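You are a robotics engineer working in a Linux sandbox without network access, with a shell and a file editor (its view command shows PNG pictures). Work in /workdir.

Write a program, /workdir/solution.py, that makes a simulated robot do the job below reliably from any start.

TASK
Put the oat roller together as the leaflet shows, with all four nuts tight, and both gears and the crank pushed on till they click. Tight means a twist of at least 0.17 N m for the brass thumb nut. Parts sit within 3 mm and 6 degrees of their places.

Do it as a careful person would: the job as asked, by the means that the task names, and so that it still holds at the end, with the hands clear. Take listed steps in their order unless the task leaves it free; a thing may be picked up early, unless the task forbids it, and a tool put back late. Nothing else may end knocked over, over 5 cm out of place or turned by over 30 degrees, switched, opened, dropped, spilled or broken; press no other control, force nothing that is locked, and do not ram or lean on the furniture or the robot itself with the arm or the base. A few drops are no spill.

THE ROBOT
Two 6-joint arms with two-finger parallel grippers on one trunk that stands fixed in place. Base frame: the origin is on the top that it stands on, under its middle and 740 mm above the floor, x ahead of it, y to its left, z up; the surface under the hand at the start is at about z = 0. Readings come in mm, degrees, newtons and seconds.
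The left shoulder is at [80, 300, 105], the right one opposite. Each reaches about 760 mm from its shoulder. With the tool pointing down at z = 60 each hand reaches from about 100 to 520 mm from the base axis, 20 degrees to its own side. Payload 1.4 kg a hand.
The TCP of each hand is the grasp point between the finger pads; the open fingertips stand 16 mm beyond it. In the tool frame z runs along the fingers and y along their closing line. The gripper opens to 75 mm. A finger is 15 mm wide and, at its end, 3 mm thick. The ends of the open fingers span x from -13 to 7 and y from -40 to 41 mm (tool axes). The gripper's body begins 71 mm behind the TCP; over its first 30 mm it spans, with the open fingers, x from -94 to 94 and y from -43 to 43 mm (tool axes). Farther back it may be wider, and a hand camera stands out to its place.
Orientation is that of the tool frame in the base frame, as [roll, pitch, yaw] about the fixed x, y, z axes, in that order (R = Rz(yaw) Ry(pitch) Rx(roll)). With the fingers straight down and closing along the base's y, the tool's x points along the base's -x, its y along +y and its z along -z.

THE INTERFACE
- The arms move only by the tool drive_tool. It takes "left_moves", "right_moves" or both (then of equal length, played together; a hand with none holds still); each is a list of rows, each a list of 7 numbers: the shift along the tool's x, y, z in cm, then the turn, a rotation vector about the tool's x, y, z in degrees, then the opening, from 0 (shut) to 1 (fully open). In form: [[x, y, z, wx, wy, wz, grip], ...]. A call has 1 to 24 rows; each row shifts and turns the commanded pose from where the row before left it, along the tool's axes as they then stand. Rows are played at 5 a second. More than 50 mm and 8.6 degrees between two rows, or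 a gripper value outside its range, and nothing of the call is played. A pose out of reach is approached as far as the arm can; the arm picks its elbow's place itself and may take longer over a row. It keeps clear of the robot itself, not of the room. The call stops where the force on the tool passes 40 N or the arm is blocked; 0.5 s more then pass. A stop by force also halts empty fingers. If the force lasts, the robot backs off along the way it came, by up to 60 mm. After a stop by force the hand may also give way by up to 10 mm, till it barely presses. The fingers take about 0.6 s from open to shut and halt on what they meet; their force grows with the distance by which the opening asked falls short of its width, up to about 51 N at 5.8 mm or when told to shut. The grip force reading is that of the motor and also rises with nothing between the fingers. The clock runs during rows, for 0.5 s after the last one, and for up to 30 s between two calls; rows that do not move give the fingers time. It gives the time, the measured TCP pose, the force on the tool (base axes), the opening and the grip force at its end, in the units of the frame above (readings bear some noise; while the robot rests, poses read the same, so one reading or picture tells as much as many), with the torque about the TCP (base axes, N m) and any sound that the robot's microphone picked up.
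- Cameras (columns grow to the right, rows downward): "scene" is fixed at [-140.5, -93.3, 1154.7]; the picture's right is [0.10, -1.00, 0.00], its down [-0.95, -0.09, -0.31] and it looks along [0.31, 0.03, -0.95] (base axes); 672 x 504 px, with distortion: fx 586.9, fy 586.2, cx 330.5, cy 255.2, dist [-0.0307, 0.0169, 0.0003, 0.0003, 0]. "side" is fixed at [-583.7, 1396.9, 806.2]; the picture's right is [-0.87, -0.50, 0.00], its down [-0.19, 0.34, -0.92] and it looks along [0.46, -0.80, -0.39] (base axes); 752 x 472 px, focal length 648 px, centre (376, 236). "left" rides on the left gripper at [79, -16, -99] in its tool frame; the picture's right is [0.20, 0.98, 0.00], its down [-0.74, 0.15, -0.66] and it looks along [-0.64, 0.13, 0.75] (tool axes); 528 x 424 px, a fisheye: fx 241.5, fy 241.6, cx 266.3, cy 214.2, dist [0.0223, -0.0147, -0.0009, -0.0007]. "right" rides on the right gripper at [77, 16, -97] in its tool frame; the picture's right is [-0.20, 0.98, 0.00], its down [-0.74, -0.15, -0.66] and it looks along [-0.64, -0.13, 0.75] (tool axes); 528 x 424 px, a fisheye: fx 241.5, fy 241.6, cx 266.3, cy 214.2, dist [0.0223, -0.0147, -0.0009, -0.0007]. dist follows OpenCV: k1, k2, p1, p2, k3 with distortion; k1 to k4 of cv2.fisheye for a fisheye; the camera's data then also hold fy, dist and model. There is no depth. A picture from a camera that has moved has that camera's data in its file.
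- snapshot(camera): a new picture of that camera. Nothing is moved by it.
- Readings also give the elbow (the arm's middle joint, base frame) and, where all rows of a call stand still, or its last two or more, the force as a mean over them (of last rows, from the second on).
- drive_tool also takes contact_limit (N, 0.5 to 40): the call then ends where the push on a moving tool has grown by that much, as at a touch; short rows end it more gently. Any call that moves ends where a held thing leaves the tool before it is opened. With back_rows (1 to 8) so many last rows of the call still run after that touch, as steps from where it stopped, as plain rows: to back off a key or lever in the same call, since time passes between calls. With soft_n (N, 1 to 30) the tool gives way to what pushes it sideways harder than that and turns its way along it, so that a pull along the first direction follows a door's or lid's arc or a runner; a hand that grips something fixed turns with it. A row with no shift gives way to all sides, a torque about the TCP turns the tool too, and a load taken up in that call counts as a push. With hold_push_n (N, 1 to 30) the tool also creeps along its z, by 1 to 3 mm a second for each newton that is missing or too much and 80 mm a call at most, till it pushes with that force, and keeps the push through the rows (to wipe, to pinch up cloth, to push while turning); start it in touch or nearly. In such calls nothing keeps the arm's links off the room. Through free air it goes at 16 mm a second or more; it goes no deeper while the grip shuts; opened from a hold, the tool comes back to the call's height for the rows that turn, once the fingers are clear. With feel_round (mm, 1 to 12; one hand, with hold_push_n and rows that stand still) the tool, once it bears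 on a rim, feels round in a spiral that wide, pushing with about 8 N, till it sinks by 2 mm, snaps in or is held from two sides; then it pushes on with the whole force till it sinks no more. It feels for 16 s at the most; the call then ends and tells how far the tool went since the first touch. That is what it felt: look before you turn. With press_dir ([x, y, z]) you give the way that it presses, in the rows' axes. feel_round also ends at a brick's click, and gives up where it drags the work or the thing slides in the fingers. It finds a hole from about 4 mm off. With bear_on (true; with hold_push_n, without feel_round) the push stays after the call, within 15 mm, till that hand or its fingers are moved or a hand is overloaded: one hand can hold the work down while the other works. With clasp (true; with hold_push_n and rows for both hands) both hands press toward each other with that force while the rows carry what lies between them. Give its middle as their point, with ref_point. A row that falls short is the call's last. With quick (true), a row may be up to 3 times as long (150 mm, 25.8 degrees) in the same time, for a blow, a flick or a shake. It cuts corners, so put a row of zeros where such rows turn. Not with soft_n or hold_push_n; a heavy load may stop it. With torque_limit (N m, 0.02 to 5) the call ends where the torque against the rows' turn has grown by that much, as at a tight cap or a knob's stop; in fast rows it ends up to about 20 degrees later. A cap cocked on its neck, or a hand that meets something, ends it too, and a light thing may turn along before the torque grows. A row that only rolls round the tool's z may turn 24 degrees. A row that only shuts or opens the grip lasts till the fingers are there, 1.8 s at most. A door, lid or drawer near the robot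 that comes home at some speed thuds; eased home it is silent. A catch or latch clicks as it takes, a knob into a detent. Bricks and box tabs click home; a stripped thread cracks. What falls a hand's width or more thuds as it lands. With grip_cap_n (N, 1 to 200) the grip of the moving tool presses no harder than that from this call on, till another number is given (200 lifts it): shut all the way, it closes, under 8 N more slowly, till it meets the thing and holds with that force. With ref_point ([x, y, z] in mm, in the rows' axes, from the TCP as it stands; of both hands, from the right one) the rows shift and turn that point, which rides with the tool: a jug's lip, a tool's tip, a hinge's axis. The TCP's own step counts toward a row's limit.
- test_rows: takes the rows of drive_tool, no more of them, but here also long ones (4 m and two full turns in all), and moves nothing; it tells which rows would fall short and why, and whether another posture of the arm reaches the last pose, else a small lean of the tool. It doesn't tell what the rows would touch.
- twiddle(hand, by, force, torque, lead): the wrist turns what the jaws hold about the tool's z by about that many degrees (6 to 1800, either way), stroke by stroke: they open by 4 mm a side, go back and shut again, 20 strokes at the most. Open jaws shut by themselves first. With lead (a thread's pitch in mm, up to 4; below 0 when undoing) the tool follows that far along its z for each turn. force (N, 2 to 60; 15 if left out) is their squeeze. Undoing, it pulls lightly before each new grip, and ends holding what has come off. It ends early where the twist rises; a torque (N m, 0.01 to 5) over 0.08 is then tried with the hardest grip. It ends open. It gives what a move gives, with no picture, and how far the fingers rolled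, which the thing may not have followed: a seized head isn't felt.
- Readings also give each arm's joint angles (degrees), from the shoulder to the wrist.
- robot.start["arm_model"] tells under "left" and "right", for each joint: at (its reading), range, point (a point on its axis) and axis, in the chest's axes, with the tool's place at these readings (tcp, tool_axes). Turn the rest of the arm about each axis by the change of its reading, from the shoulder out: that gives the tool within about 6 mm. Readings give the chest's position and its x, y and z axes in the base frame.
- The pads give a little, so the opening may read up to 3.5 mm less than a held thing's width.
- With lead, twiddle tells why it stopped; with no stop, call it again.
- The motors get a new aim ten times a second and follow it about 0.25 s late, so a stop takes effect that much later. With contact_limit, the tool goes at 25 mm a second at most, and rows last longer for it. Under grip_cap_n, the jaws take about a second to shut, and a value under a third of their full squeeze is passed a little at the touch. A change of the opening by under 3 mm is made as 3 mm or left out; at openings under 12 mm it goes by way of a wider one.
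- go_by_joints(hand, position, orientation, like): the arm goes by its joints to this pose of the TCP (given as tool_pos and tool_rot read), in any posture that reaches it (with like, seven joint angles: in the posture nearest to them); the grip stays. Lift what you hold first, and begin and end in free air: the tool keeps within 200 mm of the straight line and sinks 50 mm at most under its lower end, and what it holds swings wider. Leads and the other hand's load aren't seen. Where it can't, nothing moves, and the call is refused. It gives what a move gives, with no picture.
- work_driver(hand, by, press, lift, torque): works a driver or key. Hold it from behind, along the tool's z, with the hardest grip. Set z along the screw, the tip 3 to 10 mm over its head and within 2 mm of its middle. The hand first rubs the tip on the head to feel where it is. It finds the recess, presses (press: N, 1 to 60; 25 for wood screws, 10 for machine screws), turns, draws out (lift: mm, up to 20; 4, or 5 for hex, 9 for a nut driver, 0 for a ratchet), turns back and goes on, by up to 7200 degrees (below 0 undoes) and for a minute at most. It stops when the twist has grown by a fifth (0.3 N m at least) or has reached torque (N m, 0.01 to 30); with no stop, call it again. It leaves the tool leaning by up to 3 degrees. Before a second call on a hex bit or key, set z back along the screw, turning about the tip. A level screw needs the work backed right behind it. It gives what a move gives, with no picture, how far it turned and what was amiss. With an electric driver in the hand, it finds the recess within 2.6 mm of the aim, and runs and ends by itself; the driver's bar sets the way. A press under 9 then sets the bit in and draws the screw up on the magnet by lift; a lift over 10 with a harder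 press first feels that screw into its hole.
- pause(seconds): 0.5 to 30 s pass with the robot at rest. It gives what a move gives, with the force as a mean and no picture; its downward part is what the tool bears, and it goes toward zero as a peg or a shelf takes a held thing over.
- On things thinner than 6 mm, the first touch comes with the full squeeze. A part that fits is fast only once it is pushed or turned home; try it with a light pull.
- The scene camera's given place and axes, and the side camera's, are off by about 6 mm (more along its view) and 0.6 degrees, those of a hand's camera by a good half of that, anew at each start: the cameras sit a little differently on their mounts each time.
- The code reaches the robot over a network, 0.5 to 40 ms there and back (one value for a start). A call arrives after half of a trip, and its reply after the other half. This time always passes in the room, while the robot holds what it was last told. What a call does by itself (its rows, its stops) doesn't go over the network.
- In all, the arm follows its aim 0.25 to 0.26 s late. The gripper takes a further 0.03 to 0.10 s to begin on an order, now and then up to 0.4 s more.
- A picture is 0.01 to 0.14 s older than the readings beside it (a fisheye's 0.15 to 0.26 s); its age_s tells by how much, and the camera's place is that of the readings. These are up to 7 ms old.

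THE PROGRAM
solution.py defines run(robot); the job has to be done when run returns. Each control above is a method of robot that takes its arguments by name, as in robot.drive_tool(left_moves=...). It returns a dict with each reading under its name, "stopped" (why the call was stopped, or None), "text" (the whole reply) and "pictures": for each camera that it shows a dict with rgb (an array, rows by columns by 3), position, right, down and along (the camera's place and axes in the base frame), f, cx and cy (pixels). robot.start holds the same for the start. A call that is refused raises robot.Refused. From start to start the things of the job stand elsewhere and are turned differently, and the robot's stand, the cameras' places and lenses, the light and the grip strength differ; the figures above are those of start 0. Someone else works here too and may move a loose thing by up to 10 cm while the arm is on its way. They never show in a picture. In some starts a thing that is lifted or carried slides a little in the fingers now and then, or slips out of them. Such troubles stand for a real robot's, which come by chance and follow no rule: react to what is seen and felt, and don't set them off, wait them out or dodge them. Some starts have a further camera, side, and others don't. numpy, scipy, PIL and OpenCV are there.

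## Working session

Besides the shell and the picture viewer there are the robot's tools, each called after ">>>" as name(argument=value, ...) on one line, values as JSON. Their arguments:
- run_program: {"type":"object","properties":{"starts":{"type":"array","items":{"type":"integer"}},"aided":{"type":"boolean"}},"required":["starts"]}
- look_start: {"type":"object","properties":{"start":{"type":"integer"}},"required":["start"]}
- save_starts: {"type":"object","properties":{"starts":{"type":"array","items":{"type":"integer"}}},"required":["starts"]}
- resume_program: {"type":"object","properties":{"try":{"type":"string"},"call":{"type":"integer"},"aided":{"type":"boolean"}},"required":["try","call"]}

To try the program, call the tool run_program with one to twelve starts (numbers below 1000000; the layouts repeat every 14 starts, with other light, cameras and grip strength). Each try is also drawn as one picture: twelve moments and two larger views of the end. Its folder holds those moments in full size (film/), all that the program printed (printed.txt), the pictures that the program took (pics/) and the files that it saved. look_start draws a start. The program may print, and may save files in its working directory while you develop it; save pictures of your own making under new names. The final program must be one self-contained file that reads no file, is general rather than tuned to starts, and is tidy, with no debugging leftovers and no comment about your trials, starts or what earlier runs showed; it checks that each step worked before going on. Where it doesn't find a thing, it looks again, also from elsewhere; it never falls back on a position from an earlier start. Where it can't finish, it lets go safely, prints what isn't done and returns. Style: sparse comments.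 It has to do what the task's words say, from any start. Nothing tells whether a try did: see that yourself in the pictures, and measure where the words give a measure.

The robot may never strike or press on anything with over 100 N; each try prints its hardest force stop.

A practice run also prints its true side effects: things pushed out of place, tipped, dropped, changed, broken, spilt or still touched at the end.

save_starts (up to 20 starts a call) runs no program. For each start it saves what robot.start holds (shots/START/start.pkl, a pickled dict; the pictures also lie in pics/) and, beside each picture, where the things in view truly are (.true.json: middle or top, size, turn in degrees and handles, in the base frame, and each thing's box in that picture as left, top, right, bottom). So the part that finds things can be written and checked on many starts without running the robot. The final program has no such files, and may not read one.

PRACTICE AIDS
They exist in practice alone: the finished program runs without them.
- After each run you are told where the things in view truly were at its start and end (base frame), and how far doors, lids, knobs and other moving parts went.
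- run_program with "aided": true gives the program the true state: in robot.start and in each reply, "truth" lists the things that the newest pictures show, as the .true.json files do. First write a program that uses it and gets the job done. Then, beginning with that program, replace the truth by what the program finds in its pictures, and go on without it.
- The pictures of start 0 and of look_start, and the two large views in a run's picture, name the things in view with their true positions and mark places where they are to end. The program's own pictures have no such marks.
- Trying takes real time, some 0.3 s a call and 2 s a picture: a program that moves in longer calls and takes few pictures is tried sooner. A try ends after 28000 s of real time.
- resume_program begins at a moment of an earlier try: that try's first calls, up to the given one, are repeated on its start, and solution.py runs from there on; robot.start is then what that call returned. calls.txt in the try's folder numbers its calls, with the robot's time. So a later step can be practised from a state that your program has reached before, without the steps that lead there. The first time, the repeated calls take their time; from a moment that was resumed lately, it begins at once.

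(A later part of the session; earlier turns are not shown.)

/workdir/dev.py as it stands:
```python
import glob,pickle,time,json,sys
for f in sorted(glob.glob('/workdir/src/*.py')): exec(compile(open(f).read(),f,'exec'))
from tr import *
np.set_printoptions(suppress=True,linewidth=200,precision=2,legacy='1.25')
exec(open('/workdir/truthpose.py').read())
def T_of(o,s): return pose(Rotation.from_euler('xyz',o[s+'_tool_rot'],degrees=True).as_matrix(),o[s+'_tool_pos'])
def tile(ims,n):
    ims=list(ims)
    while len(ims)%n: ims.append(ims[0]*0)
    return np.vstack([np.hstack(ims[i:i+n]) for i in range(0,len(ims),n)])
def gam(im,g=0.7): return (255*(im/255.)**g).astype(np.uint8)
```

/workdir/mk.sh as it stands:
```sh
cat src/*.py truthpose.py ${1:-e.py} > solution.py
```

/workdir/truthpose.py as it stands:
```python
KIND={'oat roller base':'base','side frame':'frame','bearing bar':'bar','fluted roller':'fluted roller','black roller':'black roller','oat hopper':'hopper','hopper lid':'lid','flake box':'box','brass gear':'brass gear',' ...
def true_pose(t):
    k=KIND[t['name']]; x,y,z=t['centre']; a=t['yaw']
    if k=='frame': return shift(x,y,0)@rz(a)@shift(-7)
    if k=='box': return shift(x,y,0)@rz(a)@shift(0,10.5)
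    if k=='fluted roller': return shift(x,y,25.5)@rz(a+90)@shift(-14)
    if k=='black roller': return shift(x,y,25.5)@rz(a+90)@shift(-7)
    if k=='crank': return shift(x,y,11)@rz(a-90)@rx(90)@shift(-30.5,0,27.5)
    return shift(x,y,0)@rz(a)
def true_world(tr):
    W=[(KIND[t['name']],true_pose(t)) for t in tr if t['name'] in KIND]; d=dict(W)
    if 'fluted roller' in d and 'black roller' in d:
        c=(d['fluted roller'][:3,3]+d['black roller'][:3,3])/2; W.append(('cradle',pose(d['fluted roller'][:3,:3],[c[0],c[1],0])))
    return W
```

```bash
cd /workdir; grep -E "ROUTE|POISE|RELAY|MAKE|STEP OK|HINDR" /tmp/mock/11.txt | cut -c1-200 | head -70; cat mock.py | head -80
```

```text
2 0.1 STEP OK survey [] clock None
2 4.9 ROUTE 17.5 [20, 50, 5, 56] from [ 288.   -434.   -157.01] to [ 334.81  -82.06 -171.13] 8.7 7.5 ['bar', 'nut', 'nut']
2 7.5 HINDRANCE black roller [ 334.81  -82.06 -171.13] [1.7 1.7 1.8]
2 7.7 HINDRANCE box [ 334.81  -82.06 -171.13] [1.3 1.4 1.4]
2 8.1 HINDRANCE white gear [ 334.81  -82.06 -171.13] [2.8 2.9 3.5]
2 8.4 HINDRANCE brass gear [ 334.81  -82.06 -171.13] [2.7 2.7 2.7]
2 8.7 HINDRANCE crank [ 334.81  -82.06 -171.13] [5.3 6.3 9.2]
2 10.7 ROUTE 18.2 [19, 53, 46, 5, 58, 54] from [ 288.   -434.   -157.01] to [ 269.05  -55.69 -155.34] 9.1 8.1 ['frame', 'bar']
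2 13.1 HINDRANCE black roller [ 269.05  -55.69 -155.34] [1.7 1.7 2. ]
2 13.3 HINDRANCE box [ 269.05  -55.69 -155.34] [1.3 1.4 1.5]
2 13.4 HINDRANCE white gear [ 269.05  -55.69 -155.34] [4.6 4.8 5.5]
2 13.7 HINDRANCE brass gear [ 269.05  -55.69 -155.34] []
2 14.0 HINDRANCE crank [ 269.05  -55.69 -155.34] []
2 16.0 ROUTE 19.0 [11, 13, 47] from [ 288.   -434.   -157.01] to [ 511.16 -272.86 -144.92] 14.5 9.1 ['box']
2 20.3 HINDRANCE black roller [ 511.16 -272.86 -144.92] [2.4 2.5 2.8]
2 20.4 HINDRANCE box [ 511.16 -272.86 -144.92] [0.7 0.8 1.2]
2 20.5 HINDRANCE white gear [ 511.16 -272.86 -144.92] [1.5 1.8 1.8]
2 20.7 HINDRANCE brass gear [ 511.16 -272.86 -144.92] [3.3 3.5 3.8]
2 20.7 HINDRANCE crank [ 511.16 -272.86 -144.92] [5.5]
2 23.3 ROUTE 19.1 [14, 8] from [ 288.   -434.   -157.01] to [ 420.24 -266.3  -182.42] 15.6 9.1 ['box']
2 26.5 HINDRANCE black roller [ 420.24 -266.3  -182.42] [2.  2.  2.3]
2 26.6 HINDRANCE box [ 420.24 -266.3  -182.42] [2.]
2 26.7 HINDRANCE white gear [ 420.24 -266.3  -182.42] [2.8 2.9 3.3]
2 26.9 HINDRANCE brass gear [ 420.24 -266.3  -182.42] [2.7 2.7 2.7]
2 27.1 HINDRANCE crank [ 420.24 -266.3  -182.42] [3.8 5.2 6. ]
2 29.2 ROUTE 19.2 [14, 16, 8] from [ 288.   -434.   -157.01] to [ 411.92 -174.55 -172.75] 11.7 9.1 ['box', 'bar', 'nut']
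2 32.8 HINDRANCE black roller [ 411.92 -174.55 -172.75] [1.8 1.8 2. ]
2 32.9 HINDRANCE box [ 411.92 -174.55 -172.75] [1.4 1.4 1.7]
2 33.1 HINDRANCE white gear [ 411.92 -174.55 -172.75] [2.8 3.5 3.5]
2 33.3 HINDRANCE brass gear [ 411.92 -174.55 -172.75] [2.5 2.7 2.8]
2 33.7 HINDRANCE crank [ 411.92 -174.55 -172.75] [3.2 4.2 5.3]
2 34.3 RELAY box [ 452. -271.   20.] 8 0 [263.  -8.]
12 36.9 ROUTE 17.7 [14, 16, 8] from [ 288.   -434.   -157.01] to [ 411.92 -174.55 -172.75] 11.7 9.1 ['bar', 'nut']
12 37.6 RELAY nut [ 399. -153.    7.] 10 0 [196. 120.]
22 39.9 ROUTE 16.2 [14, 16, 8] from [ 288.   -434.   -157.01] to [ 411.92 -174.55 -172.75] 11.7 9.1 ['bar']
22 40.4 RELAY bar [ 298. -128.   10.] 16 0 [172. -72.]
33 42.3 ROUTE 14.7 [14, 16, 8] from [ 288.   -434.   -157.01] to [ 411.92 -174.55 -172.75] 11.7 9.1 []
42 44.5 ROUTE 13.7 [16, 8] from [ 328.81 -321.15 -157.01] to [ 411.92 -174.55 -172.75] 11.7 9.1 []
51 45.5 ROUTE 12.7 [8] from [ 330.99 -243.97 -147.35] to [ 411.93 -174.55 -172.75] 11.7 9.1 []
60 46.2 ROUTE 11.7 [] from [ 411.93 -174.55 -172.75] to [ 411.93 -174.55 -172.75] 11.7 9.1 []
60 46.2 STEP OK bb [] clock None
60 47.9 RELAY frame [ 160. -213.   41.] 14 6 [296. 282.]
88 50.2 STEP OK fit ['frame'] clock None
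88 51.0 RELAY frame [  97. -120.   41.] 16 6 [288. 270.]
113 52.5 STEP OK fit ['frame'] clock None
127 53.5 STEP OK fit ['box'] clock None
127 54.0 POISE left 1.2047910814747742 [ 0.5  -0.81 -0.31] [-0.12  0.99  0.  ]
133 54.4 STEP OK push_in ['box'] clock None
133 56.2 RELAY fluted roller [ 427. -567.   26.] 8 16 [302.  16.]
159 59.0 STEP OK fit ['fluted roller'] clock None
159 63.5 RELAY black roller [ 482. -541.   26.] 8 10 [297.  20.]
183 69.0 STEP OK fit ['black roller'] clock None
186 70.7 POISE left 1.6747272675551246 [ 0.99 -0.03 -0.14] [-0.99 -0.12 -0.  ]
193 71.0 STEP OK close_up ['frame'] clock None
207 72.1 STEP OK fit ['bar'] clock None
219 72.6 STEP OK fit ['bar'] clock None
219 73.7 POISE left 1.4164184465963088 [ 0.96 -0.28 -0.1 ] [-0.99 -0.12 -0.  ]
226 73.9 STEP OK close_up ['bar'] clock None
262 76.3 STEP OK fit ['nut'] clock None
296 79.2 STEP OK fit ['nut'] clock None
331 82.1 STEP OK fit ['nut'] clock None
368 84.3 STEP OK fit ['nut'] clock None
381 88.3 RELAY white gear [ 613. -589.    6.] 1 11 [244.  96.]
404 91.1 STEP OK fit ['white gear'] clock None
419 92.8 STEP OK fit ['brass gear'] clock None
419 94.5 RELAY crank [ 552. -639.   11.] 1 4 [183.  30.]
444 98.6 STEP OK fit ['crank'] clock None
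444 99.1 POISE right 1.4567344333133905 [ 0.18  0.73 -0.65] [ 0.12 -0.99 -0.  ]
448 99.4 STEP OK hang ['crank'] clock None
461 100.4 STEP OK fit ['hopper'] clock None
# kinematic stand-in for the robot: no pictures, perfect tracking; for debugging the planner
exec(open('dev.py').read())
import os
exec(open('plot.py').read())
LAY=pickle.load(open('layouts.pkl','rb'))
class Mock:
    class Refused(Exception): pass
    def __init__(s,st):
        s.start=st; s.T={k:T_of(st,k) for k in('left','right')}; s.g={k:75. for k in s.T}; s.job=None; s.rows=0; s.width=0
    def reply(s):
        r={'text':'heard: snap','stopped':None,'pictures':{}}
        for k,T in s.T.items():
            r.update({k+'_tool_pos':T[:3,3].copy(),k+'_tool_rot':Rotation.from_matrix(T[:3,:3]).as_euler('xyz',degrees=True),k+'_opening':s.g[k],k+'_finger_force':0,k+'_force':[0,0,0],k+'_wrist_torque':[0,0,0.4]})
        return r
    def drive_tool(s,**kw):
        for k in s.T:
            for r in kw.get(k+'_moves',[]):
                m=3 if kw.get('quick') else 1; assert np.linalg.norm(r[:3])<=5*m and np.linalg.norm(r[3:6])<=8.6*m
                s.T[k]=nudge(s.T[k],np.r_[np.radians(r[3:6]),np.array(r[:3])*10]); s.g[k]=r[6]*75; s.rows+=1
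                if r[6]==0: s.g[k]=s.width
        return s.reply()
def fake_look(self,view=None,skip=None):
    Counter.pics+=1; self.view=None
    for t in self.world.things:
        t.match=0.9
        if t.kind in('bar','box') and t.seat and t.parent is not self: t.rel=t.seat.goal
def fake_inspect(self,arm,thing):
    fake_look(arm); thing.match=0.9
    if thing.kind in CLICKING[:2] or getattr(thing,'shoved',0): thing.rel=thing.seat.goal
    elif thing.kind=='crank': thing.rel=moved(thing.rel,thing.seat.goal[:3,3]-thing.rel[:3,3])
_shove=Hands.shove
def shove(self,thing,*a):
    thing.shoved=1; return _shove(self,thing,*a)
Job.inspect=fake_inspect; Hands.shove=shove
Arm.look=fake_look; Arm.picture=lambda s:None; Arm.note=lambda *a:None
View=lambda p:None
STIFFNESS=STIFFNESS*1e4
_grasp=Hands.grasp
def grasp(self,thing,way):
    self.robot.robot.width=way.grip.width; return _grasp(self,thing,way)
Hands.grasp=grasp
_screw=Job.screw
def screw(self,*a):
    self.robot.robot.width=23; return _screw(self,*a)
Job.screw=screw
def review(self):
    Counter.pics+=1
    for t in self.world.things: t.lost=False
Scout.review=review
QUIET=('settle','closed','in hand','bite','down','slide','push','on','tighten','  more','MISFIT','stroke','lift','hauled','after','over','pressed','drawn')
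def log(*a):
    if a[0] not in QUIET: print('%d %.1f'%(Counter.n,time.time()-T0),*a,flush=True)
def show_truth(*a): pass
def checkpoint(*a): pass
def mock_job(i,seed=0):
    robot=Counter(Mock(start(i))); job=Job(robot); rng=np.random.default_rng(seed); L=list(LAY[i])
    if sum(k=='nut' for k,T in L)<4: L.append(('nut',shift(150,230)))
    for k,T in L:
        t=[t for t in job.world.of(k) if t.lost][0]; job.world.put_on_table(t,T,2,2)
    if seed:
        for a in job.arms: a.error[a.ZERO]=rng.normal(size=6)*[1,1,1,3,3,3]; a.error[a.STAND]=rng.normal(size=6)*spread((0.8,0.8,0.01),(8,8,4))
    def survey():
        for arm in job.arms: arm.follow([np.r_[arm.q[0], PARKED[:4], arm.q[5]], np.r_[-45, PARKED]], 42)
        corners = [apply(t.pose, t.shape.hull) for t in job.world.things] + [FOOT_PLATES, [(-48, 0, 0)]]
        job.table = ConvexHull(np.vstack(corners)[:, :2]).equations
    job.survey=survey
    return job
if __name__=='__main__':
    i=int(sys.argv[1]); job=mock_job(i,int(sys.argv[2]) if len(sys.argv)>2 else 0); B=job.base.pose
    _bb=job.bring_base
    def bb():
        _bb(); cv2.imwrite('/tmp/mock/%d.png'%i,draw_layout([(t.kind,t.pose) for t in job.world.things],str(i),[B]))
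    job.bring_base=bb
    try: job.assemble(); print('DONE',end=' ')
    except Trouble as e: print('FAILED',e,end=' ')
    print('pics',Counter.pics,'rows',job.robot.robot.rows,'calls',Counter.n,'cpu',round(time.time()-T0))
```

```bash
cd /workdir; grep -c "no finger" runs/02[2-8]_start*/log.txt | grep -v ":0"; grep -h "POISE" runs/028_start1*/log.txt | cut -c1-120 | awk '{print $5}' | sort -n | tr '\n' ' ' | fold -w 200 | sed -E 's/([0-9]\.[0-9])[0-9]*/\1/g'
```

```text
runs/026_start62/log.txt:3
1.1 1.1 1.1 1.1 1.2 1.2 1.2 1.3 1.3 1.3 1.3
966937 1.3 1.3 1.4 1.4 1.4 1.4 1.4 1.4 1.4 1.4 1.4
998812220325 1.4 1.5 1.5 1.5 1.6 1.6 1.6 1.7 1.7 1.7 2.
```

```bash
cd /workdir; grep -E "TROUBLE|END|FAILED|heard|passed its|STEP OK|POISE|push " runs/026_start62/log.txt | cut -c1-170 | tail -60
```

```text
14 79 STEP OK survey [] clock 42.8
84 281 TROUBLE Trouble('the base is not where it was') 
133 424 STEP OK bring_base [] clock 284.3
181 531 STEP OK fit ['frame'] clock 354.8
232 625 STEP OK fit ['frame'] clock 425.4
263 683 STEP OK fit ['box'] clock 468.9
307 776 STEP OK fit ['fluted roller'] clock 541.0
355 875 STEP OK fit ['black roller'] clock 619.0
355 875 TROUBLE Trouble('no finger gets to the place to push') 
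356 878 TROUBLE Trouble('no finger gets to the place to push') 
357 880 TROUBLE Trouble('no finger gets to the place to push') 
357 881 POISE left 1.428471280785411 [ 0.96 -0.02 -0.29] [-0.96 -0.28  0.  ]
363 900 push 7 F 3.7 [-2.75 -4.84 -0.08] [0.06 0.01 0.04] off [2.31 3.1  2.45] 0.8 False
364 903 push 12 F 8.3 [-8.08 -3.11  0.38] [0.06 0.02 0.06] off [3.72 4.32 2.51] 1.1 False
365 908 push 18 F 11.8 [-10.73  -6.63  -0.16] [0.07 0.05 0.13] off [4.81 5.46 2.63] 1.3 False
369 917 STEP OK close_up ['frame'] clock 649.7
396 967 STEP OK fit ['bar'] clock 690.1
426 1027 POISE right 1.537895899318262 [ 0.4   0.08 -0.91] [ 0. -0.  1.]
431 1042 push 5 F 9.4 [0.46 1.38 9.82] [-0.07  0.03 -0.03] off [-2.72 -2.34  2.48] 0.4 False
432 1048 push 10 F 8.3 [1.31 1.59 8.7 ] [-0.05  0.03  0.  ] off [-7.47 -3.03 -3.57] 2.0 False
436 1059 STEP OK fit ['bar'] clock 754.3
436 1062 POISE left 1.3283846112461482 [ 0.99 -0.12 -0.11] [-0.96 -0.28  0.  ]
442 1076 push 7 F 5.6 [-6.32  0.28  0.34] [ 0.02  0.04 -0.05] off [ 1.48  3.22 -0.02] 0.8 False
443 1081 push 12 F 8.7 [-7.82 -5.89 -0.35] [ 0.03 -0.01  0.06] off [2.89 4.45 0.49] 0.9 False
444 1086 push 18 F 14.7 [-14.54  -4.05   0.72] [ 0.03 -0.02  0.05] off [4.44 5.73 0.19] 1.3 False
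448 1096 STEP OK close_up ['bar'] clock 780.0
512 1399 STEP OK fit ['nut'] clock 913.4
570 1683 STEP OK fit ['nut'] clock 1039.1
701 2150 STEP OK fit ['nut'] clock 1258.8
773 2424 STEP OK fit ['nut'] clock 1400.2
840 2544 TROUBLE Trouble('no clear way for the right arm') 
889 2658 push 6 F 7.5 [-6.71 -5.31 -0.73] [ 0.02 -0.1   0.06] off [-0.25  1.64  1.  ] 0.4 False
890 2665 push 12 F 11.2 [-10.42  -5.75  -0.46] [0.01 0.01 0.04] off [1.83 2.65 0.88] 0.6 False
891 2671    ! ['heard: snap']
891 2671 push 18 F 15.1 [-16.14  -0.21  -0.41] [-0.01 -0.08 -0.03] off [3.53 4.08 0.6 ] 0.9 True
896 2686 STEP OK fit ['white gear'] clock 1602.2
917 2749 push 6 F 4.5 [-6.07 -2.13 -1.57] [ 0.05 -0.04 -0.04] off [-0.57  1.04  0.04] 0.0 False
918 2756 push 12 F 12.4 [-13.99  -3.36  -3.36] [ 0.1  -0.04 -0.03] off [0.31 0.47 0.53] 0.5 False
919 2764 push 18 F 12.4 [-13.76  -4.32  -4.68] [ 0.07 -0.03 -0.04] off [0.29 1.2  1.65] 0.8 False
920 2772    ! ['heard: snap']
920 2772 push 24 F 17.8 [-18.66  -6.68  -4.8 ] [0.07 0.05 0.03] off [1.18 1.97 1.99] 1.0 True
925 2793 STEP OK fit ['brass gear'] clock 1654.8
964 2891 push 6 F 6.2 [-7.98 -2.31 -0.09] [ 0.13 -0.38  0.05] off [-0.42 -0.84 -0.03] 0.5 False
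965 2898 push 12 F 12.1 [-14.12  -2.33  -0.57] [ 0.26 -0.5   0.17] off [ 0.8  -1.33  0.09] 0.7 False
966 2904    ! ['heard: snap']
966 2904 push 18 F 14.4 [-15.76  -4.91  -1.35] [ 0.28 -0.48  0.21] off [ 2.46 -1.04  0.01] 1.1 True
971 2923 STEP OK fit ['crank'] clock 1728.8
971 2923 POISE right 1.4908431035708225 [ 0.03  0.75 -0.67] [ 0.28 -0.96  0.  ]
977 2939 STEP OK hang ['crank'] clock 1739.9
1006 2999 STEP OK fit ['hopper'] clock 1778.4
1069 3146 STEP OK fit ['lid'] clock 1893.6
1070 3148 END []
```

```bash
cd /workdir; sh mk.sh; tail -5 solution.py
```

```text
    W=[(KIND[t['name']],true_pose(t)) for t in tr if t['name'] in KIND]; d=dict(W)
    if 'fluted roller' in d and 'black roller' in d:
        c=(d['fluted roller'][:3,3]+d['black roller'][:3,3])/2; W.append(('cradle',pose(d['fluted roller'][:3,:3],[c[0],c[1],0])))
    return W
```

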